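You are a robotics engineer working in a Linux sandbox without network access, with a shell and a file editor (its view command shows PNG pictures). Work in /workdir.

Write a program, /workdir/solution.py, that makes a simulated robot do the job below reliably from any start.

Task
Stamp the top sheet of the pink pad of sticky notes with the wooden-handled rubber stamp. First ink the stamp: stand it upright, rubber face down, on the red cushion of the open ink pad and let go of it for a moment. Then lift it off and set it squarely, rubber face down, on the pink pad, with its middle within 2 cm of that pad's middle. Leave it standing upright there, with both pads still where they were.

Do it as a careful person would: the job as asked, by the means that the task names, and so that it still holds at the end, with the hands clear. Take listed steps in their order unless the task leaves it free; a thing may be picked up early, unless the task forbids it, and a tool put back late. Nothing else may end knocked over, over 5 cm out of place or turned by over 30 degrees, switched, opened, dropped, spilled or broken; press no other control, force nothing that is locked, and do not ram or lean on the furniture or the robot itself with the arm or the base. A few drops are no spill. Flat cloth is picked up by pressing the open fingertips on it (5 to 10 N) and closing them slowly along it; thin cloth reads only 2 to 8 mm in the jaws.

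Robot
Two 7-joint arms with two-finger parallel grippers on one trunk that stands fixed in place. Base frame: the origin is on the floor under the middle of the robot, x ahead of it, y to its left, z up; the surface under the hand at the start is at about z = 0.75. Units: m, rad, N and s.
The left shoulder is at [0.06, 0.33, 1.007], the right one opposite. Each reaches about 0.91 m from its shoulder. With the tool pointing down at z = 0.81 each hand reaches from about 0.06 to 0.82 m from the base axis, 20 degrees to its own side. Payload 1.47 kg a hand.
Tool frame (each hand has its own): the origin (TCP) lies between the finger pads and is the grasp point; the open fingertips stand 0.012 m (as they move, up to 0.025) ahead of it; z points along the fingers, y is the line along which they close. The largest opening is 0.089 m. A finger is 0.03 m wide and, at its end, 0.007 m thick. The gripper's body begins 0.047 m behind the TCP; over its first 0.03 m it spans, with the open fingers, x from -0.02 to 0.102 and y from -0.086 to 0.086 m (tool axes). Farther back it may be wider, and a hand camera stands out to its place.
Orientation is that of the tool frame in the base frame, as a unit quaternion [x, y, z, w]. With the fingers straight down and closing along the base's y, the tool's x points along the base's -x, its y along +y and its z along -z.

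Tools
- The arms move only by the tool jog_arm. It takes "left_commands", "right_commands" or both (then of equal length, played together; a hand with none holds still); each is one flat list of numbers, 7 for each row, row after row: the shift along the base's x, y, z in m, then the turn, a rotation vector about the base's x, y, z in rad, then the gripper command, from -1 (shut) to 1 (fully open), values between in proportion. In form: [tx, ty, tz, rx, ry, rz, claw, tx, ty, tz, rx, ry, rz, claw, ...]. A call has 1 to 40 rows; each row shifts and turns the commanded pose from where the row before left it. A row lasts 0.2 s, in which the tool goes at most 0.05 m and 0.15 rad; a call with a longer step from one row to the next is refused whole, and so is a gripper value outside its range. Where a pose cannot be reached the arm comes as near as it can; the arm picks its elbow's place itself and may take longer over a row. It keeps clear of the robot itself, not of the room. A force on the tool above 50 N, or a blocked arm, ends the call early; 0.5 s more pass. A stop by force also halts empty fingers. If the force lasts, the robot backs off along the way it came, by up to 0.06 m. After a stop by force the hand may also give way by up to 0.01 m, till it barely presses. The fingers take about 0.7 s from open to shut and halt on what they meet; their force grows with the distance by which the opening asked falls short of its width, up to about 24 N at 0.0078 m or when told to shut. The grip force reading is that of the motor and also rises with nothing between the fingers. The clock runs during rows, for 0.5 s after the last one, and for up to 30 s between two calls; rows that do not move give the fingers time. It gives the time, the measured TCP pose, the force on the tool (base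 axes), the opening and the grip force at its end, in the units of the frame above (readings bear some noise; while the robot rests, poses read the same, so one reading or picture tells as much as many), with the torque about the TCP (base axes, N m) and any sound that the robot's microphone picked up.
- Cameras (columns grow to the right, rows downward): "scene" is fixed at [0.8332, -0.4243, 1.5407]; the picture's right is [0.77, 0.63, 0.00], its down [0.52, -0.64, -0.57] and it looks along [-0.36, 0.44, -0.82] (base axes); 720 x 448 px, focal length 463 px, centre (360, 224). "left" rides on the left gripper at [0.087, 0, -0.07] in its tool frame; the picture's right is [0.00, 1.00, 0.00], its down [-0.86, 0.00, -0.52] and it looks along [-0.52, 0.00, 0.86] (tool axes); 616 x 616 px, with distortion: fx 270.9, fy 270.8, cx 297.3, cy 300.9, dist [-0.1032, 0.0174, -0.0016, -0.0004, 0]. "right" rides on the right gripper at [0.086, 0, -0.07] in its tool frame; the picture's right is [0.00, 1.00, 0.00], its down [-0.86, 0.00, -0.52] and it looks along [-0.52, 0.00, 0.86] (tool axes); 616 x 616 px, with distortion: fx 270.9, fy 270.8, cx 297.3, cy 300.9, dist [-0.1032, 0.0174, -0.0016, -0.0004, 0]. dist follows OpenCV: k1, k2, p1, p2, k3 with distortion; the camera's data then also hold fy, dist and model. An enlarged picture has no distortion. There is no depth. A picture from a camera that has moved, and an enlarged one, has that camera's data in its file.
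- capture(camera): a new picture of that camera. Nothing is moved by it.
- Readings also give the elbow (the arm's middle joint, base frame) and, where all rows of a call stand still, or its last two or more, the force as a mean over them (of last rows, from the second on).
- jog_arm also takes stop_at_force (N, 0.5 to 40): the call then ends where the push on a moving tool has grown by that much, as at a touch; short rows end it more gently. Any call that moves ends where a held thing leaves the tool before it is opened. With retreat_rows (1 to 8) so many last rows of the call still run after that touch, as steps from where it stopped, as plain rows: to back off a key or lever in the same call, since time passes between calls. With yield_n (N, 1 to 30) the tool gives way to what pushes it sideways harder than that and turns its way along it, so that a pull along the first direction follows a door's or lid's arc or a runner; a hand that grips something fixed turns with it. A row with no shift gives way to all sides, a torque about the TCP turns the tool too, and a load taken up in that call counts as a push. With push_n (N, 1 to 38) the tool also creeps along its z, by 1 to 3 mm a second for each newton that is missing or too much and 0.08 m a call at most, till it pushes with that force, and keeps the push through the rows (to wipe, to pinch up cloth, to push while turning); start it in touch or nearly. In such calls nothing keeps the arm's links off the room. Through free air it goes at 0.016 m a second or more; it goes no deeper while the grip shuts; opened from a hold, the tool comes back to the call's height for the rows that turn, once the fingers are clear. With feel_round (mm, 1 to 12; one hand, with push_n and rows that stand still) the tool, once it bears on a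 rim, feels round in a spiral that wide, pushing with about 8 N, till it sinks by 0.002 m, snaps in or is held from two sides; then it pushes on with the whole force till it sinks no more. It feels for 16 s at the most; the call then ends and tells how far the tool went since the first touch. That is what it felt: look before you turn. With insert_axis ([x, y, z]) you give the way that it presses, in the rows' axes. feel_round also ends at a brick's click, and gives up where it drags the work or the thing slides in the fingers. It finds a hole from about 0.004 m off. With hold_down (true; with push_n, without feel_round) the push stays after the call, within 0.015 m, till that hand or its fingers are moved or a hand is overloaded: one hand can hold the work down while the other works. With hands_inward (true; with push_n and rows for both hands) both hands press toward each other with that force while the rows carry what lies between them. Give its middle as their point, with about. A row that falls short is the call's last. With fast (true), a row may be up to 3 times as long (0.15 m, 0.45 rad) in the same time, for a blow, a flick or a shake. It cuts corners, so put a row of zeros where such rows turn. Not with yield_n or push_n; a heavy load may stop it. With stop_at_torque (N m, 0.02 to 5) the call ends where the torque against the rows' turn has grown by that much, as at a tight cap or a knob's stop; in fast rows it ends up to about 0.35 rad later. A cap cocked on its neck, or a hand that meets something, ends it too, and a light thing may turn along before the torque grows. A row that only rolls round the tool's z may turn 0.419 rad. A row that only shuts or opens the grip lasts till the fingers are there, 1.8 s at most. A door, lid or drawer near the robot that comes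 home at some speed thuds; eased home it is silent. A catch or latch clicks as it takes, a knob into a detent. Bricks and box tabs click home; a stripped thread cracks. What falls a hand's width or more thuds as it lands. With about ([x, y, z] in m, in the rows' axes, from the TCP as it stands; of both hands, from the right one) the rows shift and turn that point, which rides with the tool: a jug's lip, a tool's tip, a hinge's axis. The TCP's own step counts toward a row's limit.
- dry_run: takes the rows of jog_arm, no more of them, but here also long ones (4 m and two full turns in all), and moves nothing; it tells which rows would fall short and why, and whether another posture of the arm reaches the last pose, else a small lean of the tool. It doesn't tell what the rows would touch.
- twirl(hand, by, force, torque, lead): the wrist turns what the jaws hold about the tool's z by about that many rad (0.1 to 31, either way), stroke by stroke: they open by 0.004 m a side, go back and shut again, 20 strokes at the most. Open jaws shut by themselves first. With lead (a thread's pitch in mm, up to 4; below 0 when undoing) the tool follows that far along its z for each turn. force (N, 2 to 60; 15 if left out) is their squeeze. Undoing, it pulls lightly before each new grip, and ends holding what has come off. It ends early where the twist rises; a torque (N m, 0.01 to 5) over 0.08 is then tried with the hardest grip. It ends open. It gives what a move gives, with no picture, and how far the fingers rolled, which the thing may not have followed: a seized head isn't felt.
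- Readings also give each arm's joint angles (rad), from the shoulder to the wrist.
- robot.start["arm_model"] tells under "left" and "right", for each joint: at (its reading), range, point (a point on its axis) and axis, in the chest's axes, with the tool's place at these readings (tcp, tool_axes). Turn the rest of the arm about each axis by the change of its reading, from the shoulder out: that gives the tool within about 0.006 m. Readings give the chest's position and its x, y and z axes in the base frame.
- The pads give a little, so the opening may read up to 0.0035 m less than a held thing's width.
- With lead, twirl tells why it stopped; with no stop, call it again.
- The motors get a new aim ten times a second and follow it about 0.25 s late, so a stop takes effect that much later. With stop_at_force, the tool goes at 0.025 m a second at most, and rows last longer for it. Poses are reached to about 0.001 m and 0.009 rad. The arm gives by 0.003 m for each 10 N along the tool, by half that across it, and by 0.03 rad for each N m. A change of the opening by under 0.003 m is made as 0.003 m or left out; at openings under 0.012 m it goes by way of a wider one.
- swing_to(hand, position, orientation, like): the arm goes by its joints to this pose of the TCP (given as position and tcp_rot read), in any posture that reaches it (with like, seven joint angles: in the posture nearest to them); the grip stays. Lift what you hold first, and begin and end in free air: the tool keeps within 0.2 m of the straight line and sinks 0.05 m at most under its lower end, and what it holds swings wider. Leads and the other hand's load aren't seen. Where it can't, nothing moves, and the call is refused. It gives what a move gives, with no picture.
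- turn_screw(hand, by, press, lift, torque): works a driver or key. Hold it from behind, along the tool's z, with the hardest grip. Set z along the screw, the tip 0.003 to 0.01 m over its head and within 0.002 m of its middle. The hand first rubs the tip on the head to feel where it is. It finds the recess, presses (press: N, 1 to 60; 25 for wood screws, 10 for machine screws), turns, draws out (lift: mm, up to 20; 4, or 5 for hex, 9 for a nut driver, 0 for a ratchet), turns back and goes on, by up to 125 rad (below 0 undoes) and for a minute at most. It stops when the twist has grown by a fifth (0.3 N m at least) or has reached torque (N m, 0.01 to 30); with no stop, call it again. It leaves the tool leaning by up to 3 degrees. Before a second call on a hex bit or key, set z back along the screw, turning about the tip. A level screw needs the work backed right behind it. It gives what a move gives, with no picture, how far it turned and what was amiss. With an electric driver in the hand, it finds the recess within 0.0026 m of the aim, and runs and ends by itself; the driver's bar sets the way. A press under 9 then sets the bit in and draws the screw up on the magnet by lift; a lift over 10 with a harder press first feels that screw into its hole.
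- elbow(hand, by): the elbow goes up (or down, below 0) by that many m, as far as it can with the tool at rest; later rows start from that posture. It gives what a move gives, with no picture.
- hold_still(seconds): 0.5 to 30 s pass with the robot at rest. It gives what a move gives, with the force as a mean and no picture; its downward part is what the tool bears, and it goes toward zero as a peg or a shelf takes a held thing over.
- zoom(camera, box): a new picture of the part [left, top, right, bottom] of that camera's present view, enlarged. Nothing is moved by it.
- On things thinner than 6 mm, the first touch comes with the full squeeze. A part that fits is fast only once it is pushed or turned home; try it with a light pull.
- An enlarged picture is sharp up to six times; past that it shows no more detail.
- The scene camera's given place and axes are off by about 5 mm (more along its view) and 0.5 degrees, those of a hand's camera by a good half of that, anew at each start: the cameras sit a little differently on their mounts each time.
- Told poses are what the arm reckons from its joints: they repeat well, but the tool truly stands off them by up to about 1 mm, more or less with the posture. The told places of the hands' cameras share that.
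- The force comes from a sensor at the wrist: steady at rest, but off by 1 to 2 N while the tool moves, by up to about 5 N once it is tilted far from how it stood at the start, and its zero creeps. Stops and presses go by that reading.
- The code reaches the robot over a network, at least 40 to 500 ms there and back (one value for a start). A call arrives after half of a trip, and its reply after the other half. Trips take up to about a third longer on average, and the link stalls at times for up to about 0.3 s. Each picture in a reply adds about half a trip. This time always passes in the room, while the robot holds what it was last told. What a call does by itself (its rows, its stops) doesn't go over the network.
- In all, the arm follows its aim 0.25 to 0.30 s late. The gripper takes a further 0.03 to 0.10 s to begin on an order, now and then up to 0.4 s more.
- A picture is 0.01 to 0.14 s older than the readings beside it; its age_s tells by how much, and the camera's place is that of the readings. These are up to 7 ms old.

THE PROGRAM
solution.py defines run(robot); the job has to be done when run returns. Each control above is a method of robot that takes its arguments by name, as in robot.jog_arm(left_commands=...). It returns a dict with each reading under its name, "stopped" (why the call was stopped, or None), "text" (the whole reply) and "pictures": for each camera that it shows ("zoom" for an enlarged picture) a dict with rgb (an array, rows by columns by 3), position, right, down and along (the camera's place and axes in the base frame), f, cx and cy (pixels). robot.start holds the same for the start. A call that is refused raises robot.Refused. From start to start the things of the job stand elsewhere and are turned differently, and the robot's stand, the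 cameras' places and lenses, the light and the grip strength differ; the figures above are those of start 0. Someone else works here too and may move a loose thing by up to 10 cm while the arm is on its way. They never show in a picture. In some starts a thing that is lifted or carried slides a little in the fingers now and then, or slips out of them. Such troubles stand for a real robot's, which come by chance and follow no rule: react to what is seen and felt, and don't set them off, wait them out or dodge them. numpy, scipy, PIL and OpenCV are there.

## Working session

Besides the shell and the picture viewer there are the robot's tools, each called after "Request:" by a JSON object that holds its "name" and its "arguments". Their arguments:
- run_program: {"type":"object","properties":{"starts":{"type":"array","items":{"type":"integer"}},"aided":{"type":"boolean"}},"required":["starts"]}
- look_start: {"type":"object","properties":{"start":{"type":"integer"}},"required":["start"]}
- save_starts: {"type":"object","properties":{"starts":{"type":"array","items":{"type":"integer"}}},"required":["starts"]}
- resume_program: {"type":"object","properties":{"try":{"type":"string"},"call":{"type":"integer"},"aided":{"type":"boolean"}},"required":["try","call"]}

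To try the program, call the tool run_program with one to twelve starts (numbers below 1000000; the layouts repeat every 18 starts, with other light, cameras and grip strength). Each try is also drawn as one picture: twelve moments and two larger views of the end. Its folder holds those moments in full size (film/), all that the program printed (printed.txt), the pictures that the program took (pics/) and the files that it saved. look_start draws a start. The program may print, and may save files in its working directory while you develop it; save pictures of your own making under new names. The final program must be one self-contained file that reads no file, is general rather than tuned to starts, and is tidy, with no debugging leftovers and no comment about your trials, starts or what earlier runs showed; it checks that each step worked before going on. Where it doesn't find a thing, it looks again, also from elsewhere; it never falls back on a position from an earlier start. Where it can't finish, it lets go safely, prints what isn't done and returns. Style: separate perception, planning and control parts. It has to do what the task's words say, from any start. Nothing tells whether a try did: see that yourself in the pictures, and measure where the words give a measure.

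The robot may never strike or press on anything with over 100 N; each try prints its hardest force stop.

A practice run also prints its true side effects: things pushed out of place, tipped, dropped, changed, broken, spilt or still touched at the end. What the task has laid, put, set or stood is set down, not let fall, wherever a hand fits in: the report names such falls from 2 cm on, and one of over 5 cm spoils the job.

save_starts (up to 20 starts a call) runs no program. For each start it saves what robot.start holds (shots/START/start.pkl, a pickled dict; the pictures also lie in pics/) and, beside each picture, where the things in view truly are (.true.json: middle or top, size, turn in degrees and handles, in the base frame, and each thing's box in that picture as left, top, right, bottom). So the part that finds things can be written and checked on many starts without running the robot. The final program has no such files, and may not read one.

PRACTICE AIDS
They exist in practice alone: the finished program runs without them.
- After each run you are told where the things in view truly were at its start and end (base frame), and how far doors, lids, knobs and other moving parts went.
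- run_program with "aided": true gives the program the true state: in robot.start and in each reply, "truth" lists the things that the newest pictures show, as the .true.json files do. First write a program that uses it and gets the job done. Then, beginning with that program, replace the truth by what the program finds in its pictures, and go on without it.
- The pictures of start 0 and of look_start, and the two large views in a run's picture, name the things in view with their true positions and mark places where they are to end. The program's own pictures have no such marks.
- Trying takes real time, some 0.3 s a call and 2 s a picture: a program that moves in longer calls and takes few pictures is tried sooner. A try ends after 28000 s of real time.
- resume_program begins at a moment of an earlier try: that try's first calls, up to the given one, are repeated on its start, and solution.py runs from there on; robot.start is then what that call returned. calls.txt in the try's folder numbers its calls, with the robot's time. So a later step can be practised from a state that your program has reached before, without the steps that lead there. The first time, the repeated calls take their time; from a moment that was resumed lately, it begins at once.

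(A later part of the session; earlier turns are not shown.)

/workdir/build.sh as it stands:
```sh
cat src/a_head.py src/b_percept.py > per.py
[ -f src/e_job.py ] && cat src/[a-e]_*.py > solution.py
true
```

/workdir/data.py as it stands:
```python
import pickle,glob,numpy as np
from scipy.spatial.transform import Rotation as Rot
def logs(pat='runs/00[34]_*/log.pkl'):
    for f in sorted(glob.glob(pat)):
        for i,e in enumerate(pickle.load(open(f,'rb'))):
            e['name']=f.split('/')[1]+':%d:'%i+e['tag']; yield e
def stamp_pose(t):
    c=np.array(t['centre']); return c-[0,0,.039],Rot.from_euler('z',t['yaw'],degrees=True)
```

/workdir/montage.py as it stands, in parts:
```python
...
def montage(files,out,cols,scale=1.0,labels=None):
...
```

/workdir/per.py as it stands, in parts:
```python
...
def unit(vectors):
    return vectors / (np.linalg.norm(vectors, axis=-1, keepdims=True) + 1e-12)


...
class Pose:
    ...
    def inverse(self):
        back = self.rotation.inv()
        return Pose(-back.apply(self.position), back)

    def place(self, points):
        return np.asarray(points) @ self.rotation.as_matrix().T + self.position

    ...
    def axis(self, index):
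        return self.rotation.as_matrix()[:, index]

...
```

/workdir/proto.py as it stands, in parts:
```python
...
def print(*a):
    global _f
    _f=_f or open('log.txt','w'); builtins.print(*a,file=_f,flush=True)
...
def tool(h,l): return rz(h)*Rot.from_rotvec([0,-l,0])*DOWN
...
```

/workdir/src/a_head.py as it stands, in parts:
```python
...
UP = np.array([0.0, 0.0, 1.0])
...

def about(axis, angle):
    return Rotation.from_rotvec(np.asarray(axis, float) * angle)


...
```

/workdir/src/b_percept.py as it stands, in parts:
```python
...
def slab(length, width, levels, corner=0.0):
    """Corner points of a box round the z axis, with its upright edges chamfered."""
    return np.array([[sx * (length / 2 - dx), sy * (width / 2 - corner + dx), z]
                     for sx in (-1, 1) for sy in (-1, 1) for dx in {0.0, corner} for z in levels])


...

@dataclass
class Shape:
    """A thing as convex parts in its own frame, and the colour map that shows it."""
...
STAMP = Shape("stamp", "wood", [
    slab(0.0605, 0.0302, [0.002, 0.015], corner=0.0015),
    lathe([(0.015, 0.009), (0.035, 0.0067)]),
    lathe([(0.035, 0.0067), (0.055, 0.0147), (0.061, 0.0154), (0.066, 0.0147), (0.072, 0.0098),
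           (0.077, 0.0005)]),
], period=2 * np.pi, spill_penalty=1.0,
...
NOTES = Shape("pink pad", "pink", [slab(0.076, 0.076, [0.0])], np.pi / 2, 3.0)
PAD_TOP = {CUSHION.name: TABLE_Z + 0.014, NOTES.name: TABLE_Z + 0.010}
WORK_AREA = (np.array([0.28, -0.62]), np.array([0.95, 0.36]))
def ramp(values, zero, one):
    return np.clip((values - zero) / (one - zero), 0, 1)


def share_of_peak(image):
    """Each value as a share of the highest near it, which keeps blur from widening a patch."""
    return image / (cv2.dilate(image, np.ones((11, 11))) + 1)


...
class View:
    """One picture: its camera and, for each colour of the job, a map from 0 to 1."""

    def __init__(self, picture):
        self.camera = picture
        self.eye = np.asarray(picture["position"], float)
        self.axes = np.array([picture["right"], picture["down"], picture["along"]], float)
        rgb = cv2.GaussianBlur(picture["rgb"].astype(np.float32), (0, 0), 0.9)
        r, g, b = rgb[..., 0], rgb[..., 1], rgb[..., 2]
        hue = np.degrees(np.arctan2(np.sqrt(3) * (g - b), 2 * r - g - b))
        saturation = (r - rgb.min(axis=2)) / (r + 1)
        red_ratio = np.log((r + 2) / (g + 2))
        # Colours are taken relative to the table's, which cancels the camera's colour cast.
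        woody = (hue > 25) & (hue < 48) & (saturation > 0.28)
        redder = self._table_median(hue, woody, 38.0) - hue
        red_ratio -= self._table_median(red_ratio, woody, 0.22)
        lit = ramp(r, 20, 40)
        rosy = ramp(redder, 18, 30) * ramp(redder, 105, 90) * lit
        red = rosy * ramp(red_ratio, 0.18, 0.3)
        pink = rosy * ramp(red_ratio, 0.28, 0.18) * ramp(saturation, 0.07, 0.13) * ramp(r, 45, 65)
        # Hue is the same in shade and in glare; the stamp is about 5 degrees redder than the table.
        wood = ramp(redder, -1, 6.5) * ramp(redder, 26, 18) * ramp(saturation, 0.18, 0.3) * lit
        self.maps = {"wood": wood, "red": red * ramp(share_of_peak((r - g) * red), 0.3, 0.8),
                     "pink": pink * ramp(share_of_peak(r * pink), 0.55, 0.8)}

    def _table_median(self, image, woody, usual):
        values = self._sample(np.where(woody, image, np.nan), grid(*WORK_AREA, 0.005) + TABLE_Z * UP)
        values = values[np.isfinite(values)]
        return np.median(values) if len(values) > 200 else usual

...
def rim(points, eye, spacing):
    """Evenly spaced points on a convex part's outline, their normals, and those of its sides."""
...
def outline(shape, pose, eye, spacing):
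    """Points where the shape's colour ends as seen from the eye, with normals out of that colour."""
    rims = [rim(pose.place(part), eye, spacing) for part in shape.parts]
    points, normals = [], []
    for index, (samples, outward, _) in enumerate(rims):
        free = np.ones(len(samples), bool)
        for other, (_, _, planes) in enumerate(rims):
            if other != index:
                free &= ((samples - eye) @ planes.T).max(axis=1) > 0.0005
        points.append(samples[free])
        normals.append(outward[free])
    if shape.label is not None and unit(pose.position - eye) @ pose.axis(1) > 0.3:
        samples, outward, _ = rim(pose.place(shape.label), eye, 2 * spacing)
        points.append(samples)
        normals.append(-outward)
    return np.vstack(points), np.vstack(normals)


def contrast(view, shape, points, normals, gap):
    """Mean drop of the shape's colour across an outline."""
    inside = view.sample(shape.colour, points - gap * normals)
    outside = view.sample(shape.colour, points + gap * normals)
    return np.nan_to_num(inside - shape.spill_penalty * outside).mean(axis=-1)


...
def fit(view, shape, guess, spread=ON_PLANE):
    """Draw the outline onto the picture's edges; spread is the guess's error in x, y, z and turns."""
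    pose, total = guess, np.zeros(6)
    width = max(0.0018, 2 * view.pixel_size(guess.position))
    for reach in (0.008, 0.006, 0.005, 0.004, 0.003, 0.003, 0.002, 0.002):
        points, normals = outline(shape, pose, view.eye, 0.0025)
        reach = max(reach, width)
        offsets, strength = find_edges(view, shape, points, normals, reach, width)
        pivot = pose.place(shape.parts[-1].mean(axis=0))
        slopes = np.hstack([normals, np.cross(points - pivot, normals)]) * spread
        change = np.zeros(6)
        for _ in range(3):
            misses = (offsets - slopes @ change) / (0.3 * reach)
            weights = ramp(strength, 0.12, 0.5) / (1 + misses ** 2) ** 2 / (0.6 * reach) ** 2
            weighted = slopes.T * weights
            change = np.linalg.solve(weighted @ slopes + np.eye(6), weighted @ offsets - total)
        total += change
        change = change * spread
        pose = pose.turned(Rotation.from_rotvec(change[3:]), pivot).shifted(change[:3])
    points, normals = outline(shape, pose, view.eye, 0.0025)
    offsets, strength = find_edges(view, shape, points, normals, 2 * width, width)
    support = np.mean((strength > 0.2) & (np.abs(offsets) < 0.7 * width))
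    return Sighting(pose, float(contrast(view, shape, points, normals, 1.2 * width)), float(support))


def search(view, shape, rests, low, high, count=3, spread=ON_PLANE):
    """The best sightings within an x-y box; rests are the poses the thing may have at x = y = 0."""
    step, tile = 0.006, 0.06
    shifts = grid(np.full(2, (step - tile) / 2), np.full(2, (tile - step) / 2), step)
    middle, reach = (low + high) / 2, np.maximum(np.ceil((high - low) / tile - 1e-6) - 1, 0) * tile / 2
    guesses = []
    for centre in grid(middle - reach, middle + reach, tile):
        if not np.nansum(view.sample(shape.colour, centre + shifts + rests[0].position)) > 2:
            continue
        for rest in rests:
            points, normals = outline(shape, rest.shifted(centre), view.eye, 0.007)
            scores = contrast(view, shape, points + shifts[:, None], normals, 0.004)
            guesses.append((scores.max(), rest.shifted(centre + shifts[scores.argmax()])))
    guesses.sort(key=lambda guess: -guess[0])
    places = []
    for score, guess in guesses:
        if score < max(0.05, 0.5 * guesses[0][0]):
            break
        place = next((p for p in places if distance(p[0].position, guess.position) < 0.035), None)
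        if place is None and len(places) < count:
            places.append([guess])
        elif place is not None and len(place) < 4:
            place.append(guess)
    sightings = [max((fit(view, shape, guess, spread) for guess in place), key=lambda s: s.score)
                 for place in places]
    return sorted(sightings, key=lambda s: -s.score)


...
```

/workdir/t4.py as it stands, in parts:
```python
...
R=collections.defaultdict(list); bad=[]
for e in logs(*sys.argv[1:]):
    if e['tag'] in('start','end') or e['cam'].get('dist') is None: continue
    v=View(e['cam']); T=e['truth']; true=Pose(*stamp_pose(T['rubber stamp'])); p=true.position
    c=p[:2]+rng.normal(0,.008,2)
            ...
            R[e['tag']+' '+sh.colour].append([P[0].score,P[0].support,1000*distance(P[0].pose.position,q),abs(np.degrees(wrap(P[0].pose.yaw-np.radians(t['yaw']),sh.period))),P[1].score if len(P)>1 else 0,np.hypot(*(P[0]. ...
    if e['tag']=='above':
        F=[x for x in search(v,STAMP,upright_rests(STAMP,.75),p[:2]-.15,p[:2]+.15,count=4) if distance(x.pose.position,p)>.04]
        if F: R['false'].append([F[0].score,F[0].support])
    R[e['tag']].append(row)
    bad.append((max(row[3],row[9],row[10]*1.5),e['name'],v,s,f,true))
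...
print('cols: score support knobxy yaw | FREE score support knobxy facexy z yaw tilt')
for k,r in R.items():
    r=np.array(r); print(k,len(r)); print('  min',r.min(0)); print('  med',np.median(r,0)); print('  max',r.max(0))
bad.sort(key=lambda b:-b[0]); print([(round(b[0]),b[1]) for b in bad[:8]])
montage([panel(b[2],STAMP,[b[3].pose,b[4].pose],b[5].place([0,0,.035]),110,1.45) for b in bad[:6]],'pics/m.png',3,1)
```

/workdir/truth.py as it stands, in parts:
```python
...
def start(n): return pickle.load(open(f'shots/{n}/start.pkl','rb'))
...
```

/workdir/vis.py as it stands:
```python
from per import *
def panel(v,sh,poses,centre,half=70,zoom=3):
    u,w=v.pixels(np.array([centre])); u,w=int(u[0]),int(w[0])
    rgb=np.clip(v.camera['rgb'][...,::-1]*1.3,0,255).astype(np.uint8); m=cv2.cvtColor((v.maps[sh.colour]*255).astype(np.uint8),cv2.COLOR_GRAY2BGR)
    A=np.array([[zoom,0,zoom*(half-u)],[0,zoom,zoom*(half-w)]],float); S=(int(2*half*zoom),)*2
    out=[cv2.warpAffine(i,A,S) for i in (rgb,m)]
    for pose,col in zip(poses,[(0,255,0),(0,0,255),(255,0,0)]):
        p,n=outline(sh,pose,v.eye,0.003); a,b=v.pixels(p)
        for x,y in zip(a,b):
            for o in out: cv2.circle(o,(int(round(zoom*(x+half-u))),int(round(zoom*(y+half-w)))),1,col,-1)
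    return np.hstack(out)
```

View /workdir/pics/m.png

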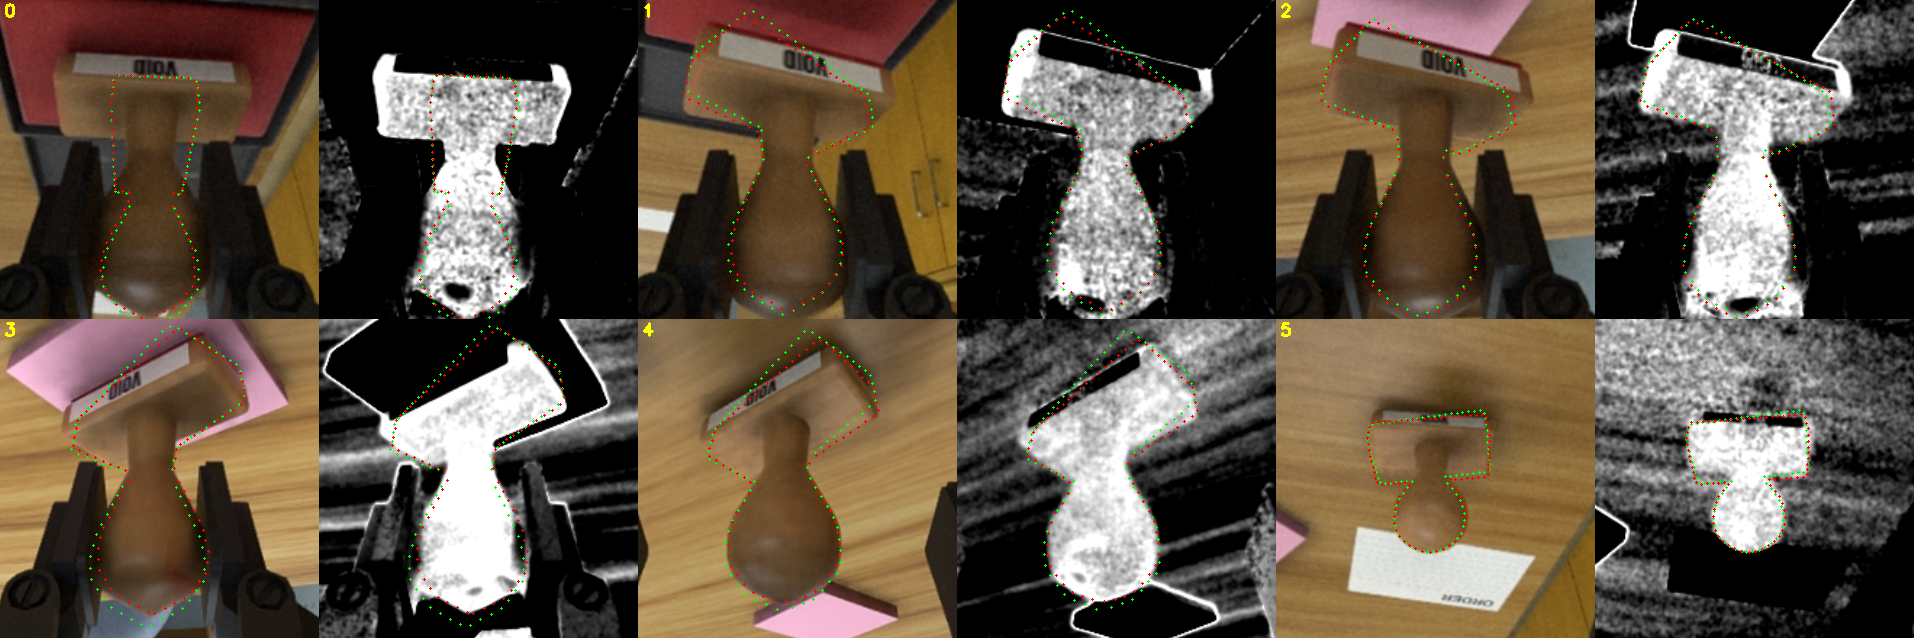

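```bash
cd /workdir; python3 - <<'E'
s=open('src/b_percept.py').read()
a=s.index("    if shape.label is not None and"); b=s.index("def contrast(")
s=s[:a]+'''    if shape.label is None or unit(pose.position - eye) @ pose.axis(1) < 0.08:
        return np.vstack(points), np.vstack(normals)
    # A label that faces the eye cuts a notch out of the lower edge.
    samples, outward, _ = rim(pose.place(shape.label), eye, spacing)
    points, normals = np.vstack(points + [samples]), np.vstack(normals + [-outward])
    x, y, z = pose.inverse().place(points).T
    half_width, side, bottom = shape.label[:, 0].max(), *shape.label[0, 1:]
    kept = (np.abs(x) > half_width + 0.001) | (y > side + 0.003) | (z > bottom + 0.0005)
    return points[kept], normals[kept]


'''+s[b:]
s=s.replace("len(place) < 4","len(place) < 6")
open('src/b_percept.py','w').write(s)
E
sh build.sh
cat > t5.py <<'E'
from vis import *; from truth import *; from montage import montage
ims=[]
for n in (0,1,7):
    s=start(n); v=View(s['pictures']['right']); tool=Pose(np.array(s['right_position']),Rotation.from_quat(s['right_tcp_rot']))
    F=Shape('f','wood',[slab(.03,.007,[-.025,.012])+[0,k*.048,0] for k in(-1,1)],0,1)
    ims.append(panel(v,F,[tool],tool.place([0,.048,0]),80,4)[:,:640])
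montage(ims,'pics/m.png',3,1)
E
python3 t5.py
```

```text
(no output)
```

View /workdir/pics/m.png

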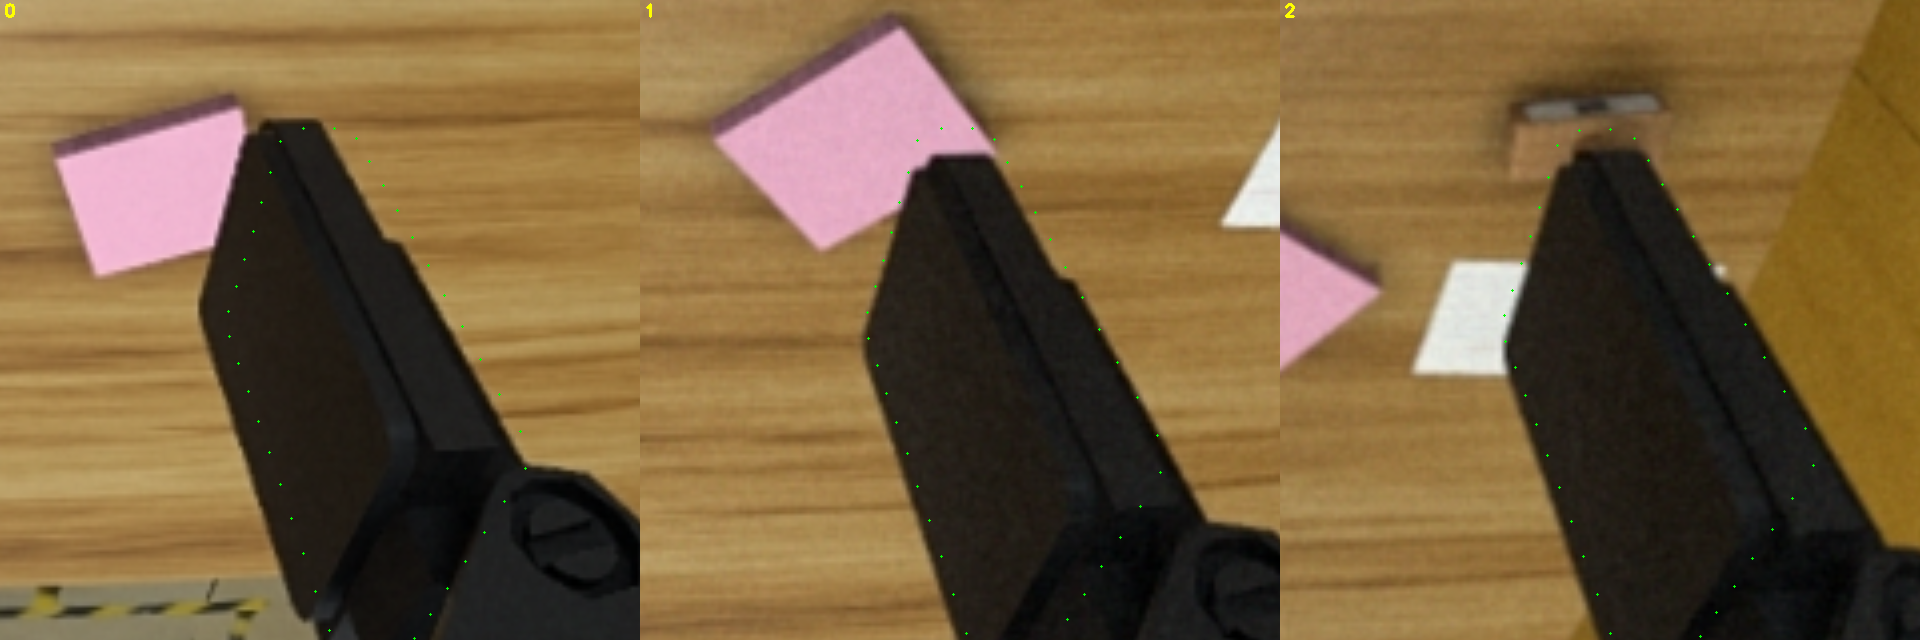

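```bash
cd /workdir; python3 - <<'E'
s=open('src/b_percept.py').read()
s=s.replace('''0.55, 0.8)}
''','''0.55, 0.8),
                     "dark": ramp(r / self._table_median(r, woody, 130.0), 0.75, 0.35)}
''')
open('src/b_percept.py','w').write(s)
E
sh build.sh
cat > t6.py <<'E'
from vis import *; from truth import *; from data import *
V=[]
for n in range(18):
    s=start(n)
    for side in('left','right'):
        V.append((n,side,View(s['pictures'][side]),Pose(np.array(s[side+'_position']),Rotation.from_quat(s[side+'_tcp_rot']))))
def make(q):
    yi,yo,yo2,zt,zt2,xa,xb,zb=q/1000
    f=np.array([[x,y,z] for x in(xa,xb) for y,z in((yi,zt2),(yi+.002,zt),(yo,zt),(yo2,zb),(yi,zb))])
    return Shape('f','dark',[f,f*[1,-1,1]],0,1)
q=np.array([44.5,51,52,11,10,-15,15,-22.])
SP=np.array([.004,.004,.004,0,0,0])
for it in range(5):
    sh=make(q); P=[fit(v,sh,t,SP) for _,_,v,t in V]
    off=np.array([t.inverse().place(s.pose.position) for s,(_,_,v,t) in zip(P,V)])
    print(np.mean([s.score for s in P]).round(2),np.min([s.support for s in P]).round(2),np.mean([s.support for s in P]).round(2),off.mean(0).round(4),off.std(0).round(4))
    def f(q):
        sh=make(q); t=0
        for (_,_,v,_),s in zip(V,P):
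            pts,n=outline(sh,s.pose,v.eye,.001); t+=sum(contrast(v,sh,pts,n,g) for g in(.0005,.001))*len(pts)**.5
        return t
    for i in (0,1,2,3,4,5):
        d=np.array([-.8,-.4,0,.4,.8]); y=[f(q+x*np.eye(len(q))[i]) for x in d]
        c=np.polyfit(d,y,2); q[i]+=np.clip(-c[1]/2/c[0],-.8,.8) if c[0]<0 else .4*np.sign(c[1])
    print(q.round(1).tolist())
E
python3 t6.py
```

```text
0.75 0.66 0.71 [ 0.0012 -0.0004  0.001 ] [0.0027 0.0019 0.0026]
[44.4, 51.1, 52.5, 10.6, 10.0, -15.1, 15.0, -22.0]
0.75 0.72 0.75 [ 0.001  -0.0004  0.0008] [0.0026 0.0019 0.0026]
[44.4, 51.1, 52.7, 9.8, 10.1, -14.9, 15.0, -22.0]
0.75 0.72 0.74 [ 0.0009 -0.0004  0.0009] [0.0026 0.0019 0.0027]
[44.4, 51.2, 52.7, 9.5, 10.1, -14.8, 15.0, -22.0]
0.75 0.72 0.74 [ 0.0009 -0.0004  0.0009] [0.0026 0.0019 0.0027]
[44.4, 51.2, 52.8, 9.5, 10.1, -14.8, 15.0, -22.0]
0.75 0.72 0.74 [ 0.0008 -0.0004  0.0009] [0.0026 0.0019 0.0027]
[44.5, 51.2, 52.8, 9.5, 10.1, -14.8, 15.0, -22.0]
```

```bash
cd /workdir; python3 - <<'E'
s=open('src/b_percept.py').read()
s=s.replace('''PAD_TOP =''','''OPEN_FINGER = np.array([[x, y, z] for x in (-0.0145, 0.0155) for y, z in
                        ((0.0445, 0.0105), (0.0512, 0.0105), (0.0528, -0.022), (0.0445, -0.022))])
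FINGERS = Shape("open fingers", "dark", [OPEN_FINGER, OPEN_FINGER * [1, -1, 1]], 2 * np.pi, 1.0)
PAD_TOP =''')
s=s.replace('''def __init__(self, picture):
        self.camera = picture
        self.eye = np.asarray(picture["position"], float)''','''def __init__(self, picture, correction=0.0):
        self.camera = picture
        self.eye = np.asarray(picture["position"], float) + correction''')
s+='''def mount_error(view, tool):
    """How far a hand camera sits off its told place (tool axes), by where it shows the open fingers."""
    seen = fit(view, FINGERS, tool, np.array([0.005, 0.005, 0.005, 0, 0, 0]))
    return -tool.inverse().place(seen.pose.position) if seen.support > 0.6 else None


'''
open('src/b_percept.py','w').write(s)
s=open('t4.py').read()
s=s.replace("    if e['tag'] in('start','end')","""    if e['tag']=='start':
        if abs(e['cam']['along'][1])<.05 and e['cam'].get('dist') is not None:
            from truth import start
            s0=start(int(e['name'].split(':')[0].split('start')[1]))
            if np.linalg.norm(e['cam']['position']-s0['pictures']['right']['position'])<.01: off=mount_error(View(e['cam']),Pose(np.array(s0['right_position']),Rotation.from_quat(s0['right_tcp_rot'])))
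    if e['tag'] in('start','end')""")
s=s.replace("v=View(e['cam']);","TR=Rotation.from_quat(e['tool'][1]); v=View(e['cam'],TR.apply(off));")
s=s.replace("    R[e['tag']].append(row)","    R[e['tag']].append(row+list(TR.inv().apply(kerr(f))))")
s=s.replace("print('  min',r.min(0)); print('  med',np.median(r,0)); print('  max',r.max(0))","print('  min',r.min(0),'\\n  med',np.median(r,0),'\\n  max',r.max(0)) if ' ' not in k else print('  min',r.min(0)[:2],'max',r.max(0)[2:])")
s=s.replace("    if e['tag']=='above':","            if P[0].score<.4: bad.append((100,e['name'],v,P[0],P[0],P[0].pose,sh))\n    if e['tag']=='above':").replace("panel(b[2],STAMP,","panel(b[2],b[6] if len(b)>6 else STAMP,")
open('t4.py','w').write(s)
E
sh build.sh; python3 t4.py
```

```text
cols: score support knobxy yaw | FREE score support knobxy facexy z yaw tilt
false 5
  min [0.16 0.22] 
  med [0.23 0.34] 
  max [0.34 0.57]
above 27
  min [ 0.41  0.59  0.19  0.04  0.43  0.61  0.2   0.25  0.23  0.    0.07 -3.69 -3.27 -5.13] 
  med [ 0.65  0.75  1.62  0.26  0.68  0.79  1.86  1.96  1.99  0.29  1.05  0.21 -0.54 -2.31] 
  max [0.88 0.98 4.65 2.68 0.89 0.97 5.53 6.08 4.88 1.23 4.01 4.43 2.56 3.38]
around 27
  min [ 0.54  0.73  0.35  0.    0.53  0.77  0.29  0.39  0.02  0.03  0.07 -2.34 -2.43 -2.17] 
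  med [ 0.68  0.89  1.41  0.24  0.69  0.93  1.53  1.53  0.7   0.3   1.01  0.33 -0.51 -0.74] 
  max [0.85 0.99 2.93 1.45 0.83 0.99 4.13 3.73 1.99 1.84 4.03 3.64 2.65 2.3 ]
lifted 27
  min [ 0.41  0.58  0.03  0.01  0.23  0.52  0.09  0.35  0.17  0.02  0.27 -3.44 -3.38 -1.74] 
  med [ 0.59  0.76  1.47  0.53  0.59  0.75  1.16  1.56  0.9   0.4   1.15 -0.61 -0.17 -0.42] 
  max [0.76 0.86 3.4  2.58 0.77 0.86 3.9  4.06 3.54 2.69 2.35 2.61 2.37 3.34]
hover red 12
  min [0.58 0.52] max [2.76 0.62 0.2  3.18]
hover 29
  min [ 0.45  0.52  0.16  0.02  0.47  0.59  0.38  0.5   0.    0.05  0.21 -4.26 -2.55 -2.72] 
  med [ 0.58  0.71  1.87  0.6   0.6   0.73  1.54  1.7   1.12  0.39  1.01 -0.88  0.09 -0.38] 
  max [0.74 0.85 3.96 5.73 0.74 0.93 4.25 5.65 2.5  3.63 4.13 1.84 2.17 2.98]
touch red 12
  min [0.61 0.53] max [2.93 0.62 0.24 5.19]
touch 25
  min [ 0.46  0.46  0.06  0.12  0.44  0.51  0.3   0.62  0.01  0.03  0.43 -7.5  -4.68 -2.94] 
  med [ 0.59  0.69  2.19  0.43  0.62  0.7   2.76  2.33  0.78  0.52  1.54 -1.91  0.28 -0.03] 
  max [ 0.76  0.79  5.23  4.05  0.74  0.81  8.06 10.08  6.28  3.82  5.23  3.07  2.67  6.87]
released red 12
  min [0.7  0.61] max [2.98 0.46 0.25 3.72]
released 25
  min [ 0.61  0.54  0.56  0.    0.59  0.62  0.41  0.98  0.02  0.02  0.22 -4.43 -3.85 -5.87] 
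  med [ 0.75  0.72  1.99  0.34  0.77  0.76  2.11  2.16  2.28  0.3   1.35  0.77 -0.28 -2.33] 
  max [0.9  0.94 4.66 5.38 0.89 0.94 6.58 5.65 5.56 1.09 3.13 2.7  2.06 4.79]
above red 12
  min [0.65 0.55] max [4.21 0.46 0.24 5.82]
around red 12
  min [0.6  0.51] max [3.75 0.59 0.2  5.57]
lifted red 12
  min [0.61 0.53] max [3.48 0.5  0.13 4.67]
hover pink 12
  min [0.5 0.6] max [6.96 0.5  0.   6.  ]
touch pink 12
  min [0.21 0.5 ] max [8.6  0.43 0.21 9.69]
released pink 12
  min [0.75 0.77] max [3.34 0.51 0.33 6.73]
lost 2
  min [ 0.56  0.7   1.04  0.13  0.56  0.83  0.94  0.39  1.74  0.08  0.52 -1.15 -2.31 -2.32] 
  med [ 0.61  0.82  1.1   0.27  0.62  0.88  1.65  1.43  2.14  0.39  1.74 -1.04 -1.59 -1.91] 
  max [ 0.67  0.94  1.15  0.41  0.68  0.94  2.35  2.47  2.55  0.7   2.95 -0.94 -0.86 -1.5 ]
[(100, '004_start7:13:touch'), (8, '004_start9:13:touch'), (7, '004_start4:19:touch'), (6, '003_start3:12:hover'), (6, '003_start14:10:around'), (6, '004_start7:9:above'), (6, '004_start4:12:hover'), (6, '004_start13:6:hover')]
```

View /workdir/pics/m.png

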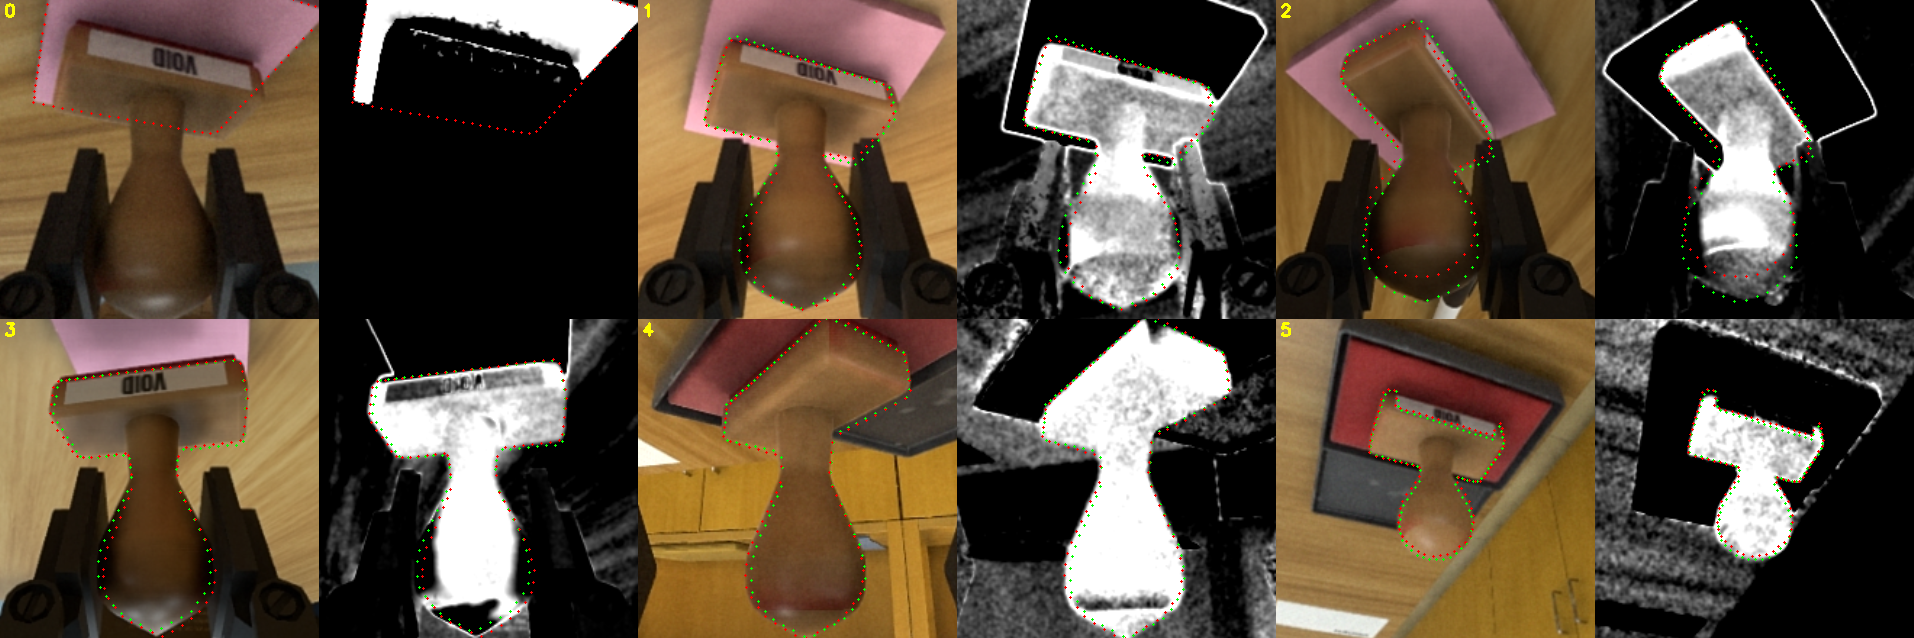

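```bash
cd /workdir; python3 - <<'E'
s=open('src/a_head.py').read()
a=s.index("def about(")
s=s[:a]+'''def about(axis, angle=1.0):
    """The matrix of a turn about an axis."""
    return cv2.Rodrigues(np.asarray(axis, float) * angle)[0]


def turn_vector(rotation):
    return Rotation.from_matrix(rotation).as_rotvec()


def distance(a, b):
    """Horizontal distance of two points."""
    return float(np.hypot(a[0] - b[0], a[1] - b[1]))


@dataclass(eq=False)
class Pose:
    position: np.ndarray
    rotation: np.ndarray

    def __matmul__(self, other):
        return Pose(self.place(other.position), self.rotation @ other.rotation)

    def inverse(self):
        return Pose(-self.position @ self.rotation, self.rotation.T)

    def place(self, points):
        return np.asarray(points) @ self.rotation.T + self.position

    def shifted(self, by):
        return Pose(self.position + by, self.rotation)

    def turned(self, rotation, pivot):
        return Pose(pivot + rotation @ (self.position - pivot), rotation @ self.rotation)

    def axis(self, index):
        return self.rotation[:, index]

    def near(self, other, metres, radians):
        return (np.linalg.norm(self.position - other.position) <= metres
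                and np.linalg.norm(turn_vector(self.rotation @ other.rotation.T)) <= radians)

    @property
    def yaw(self):
        return np.arctan2(-self.rotation[0, 1], self.rotation[1, 1])

    @property
    def tilt(self):
        return np.arccos(np.clip(self.rotation[2, 2], -1, 1))


def standing(position, yaw):
    return Pose(np.array(position, float), about(UP, yaw))


'''
open('src/a_head.py','w').write(s)
s=open('src/b_percept.py').read()
s=s.replace("Rotation.from_rotvec(change[3:])","about(change[3:])")
s=s.replace("def share_of_peak(image):","def share_of_peak(image, size):").replace("np.ones((11, 11))","np.ones((size, size))")
s=s.replace("share_of_peak((r - g) * red)","share_of_peak((r - g) * red, 11)").replace("share_of_peak(r * pink)","share_of_peak(r * pink, 41)")
s=s.replace('{"wood": wood, "red"','{"wood": cv2.medianBlur(wood.astype(np.float32), 5),\n                     "red"')
s=s.replace("@dataclass\nclass","@dataclass(eq=False)\nclass")
open('src/b_percept.py','w').write(s)
s=open('data.py').read().replace("degrees=True)","degrees=True).as_matrix()"); open('data.py','w').write(s)
s=open('t4.py').read().replace("Rotation.from_quat(s0['right_tcp_rot'])","Rotation.from_quat(s0['right_tcp_rot']).as_matrix()")
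s=s.replace("if F: R['false'].append([F[0].score,F[0].support])","if F: R['false'].append([F[0].score,F[0].support]); bad.append((200*F[0].score,e['name'],v,F[0],F[0],F[0].pose))")
s=s.replace("for k,r in R.items():","for k,r in R.items():\n    if k not in('false','above','hover','touch','touch pink','hover pink'): continue")
open('t4.py','w').write(s)
E
sh build.sh; python3 t4.py
```

```text
cols: score support knobxy yaw | FREE score support knobxy facexy z yaw tilt
false 5
  min [0.16 0.19] 
  med [0.22 0.33] 
  max [0.32 0.52]
above 27
  min [ 0.39  0.54  0.13  0.01  0.4   0.61  0.34  0.56  0.1   0.01  0.11 -3.56 -3.16 -5.44] 
  med [ 0.65  0.75  1.67  0.35  0.68  0.8   1.89  1.92  1.96  0.28  1.04  0.3  -0.5  -2.2 ] 
  max [0.88 0.97 4.73 3.11 0.88 0.97 5.35 6.07 5.18 1.78 3.86 4.22 2.56 3.38]
hover 29
  min [ 0.43  0.52  0.13  0.04  0.47  0.59  0.14  0.67  0.12  0.01  0.22 -4.6  -2.66 -2.55] 
  med [ 0.58  0.72  1.9   0.57  0.6   0.74  1.54  1.67  1.17  0.39  0.96 -0.8   0.21 -0.58] 
  max [0.74 0.86 3.72 2.87 0.74 0.89 4.65 5.27 2.91 2.7  4.28 1.91 1.79 3.41]
touch 25
  min [ 0.47  0.48  0.08  0.01  0.46  0.51  0.3   0.66  0.05  0.05  0.4  -7.77 -3.21 -2.84] 
  med [ 0.59  0.68  2.42  0.31  0.61  0.7   2.97  2.69  0.92  0.6   1.36 -1.99  0.19  0.21] 
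  max [0.76 0.81 3.56 3.94 0.74 0.82 8.31 7.21 4.77 3.51 4.96 2.9  3.6  5.76]
hover pink 12
  min [0.58 0.6 ] max [3.37 0.58 0.   5.6 ]
touch pink 12
  min [0.6  0.66] max [3.38 0.41 0.06 7.91]
[(64, '003_start0:3:above'), (61, '003_start14:9:above'), (45, '004_start9:3:above'), (33, '004_start1:3:above'), (31, '004_start13:3:above'), (7, '004_start9:13:touch'), (7, '003_start14:10:around'), (6, '003_start3:12:hover')]
```

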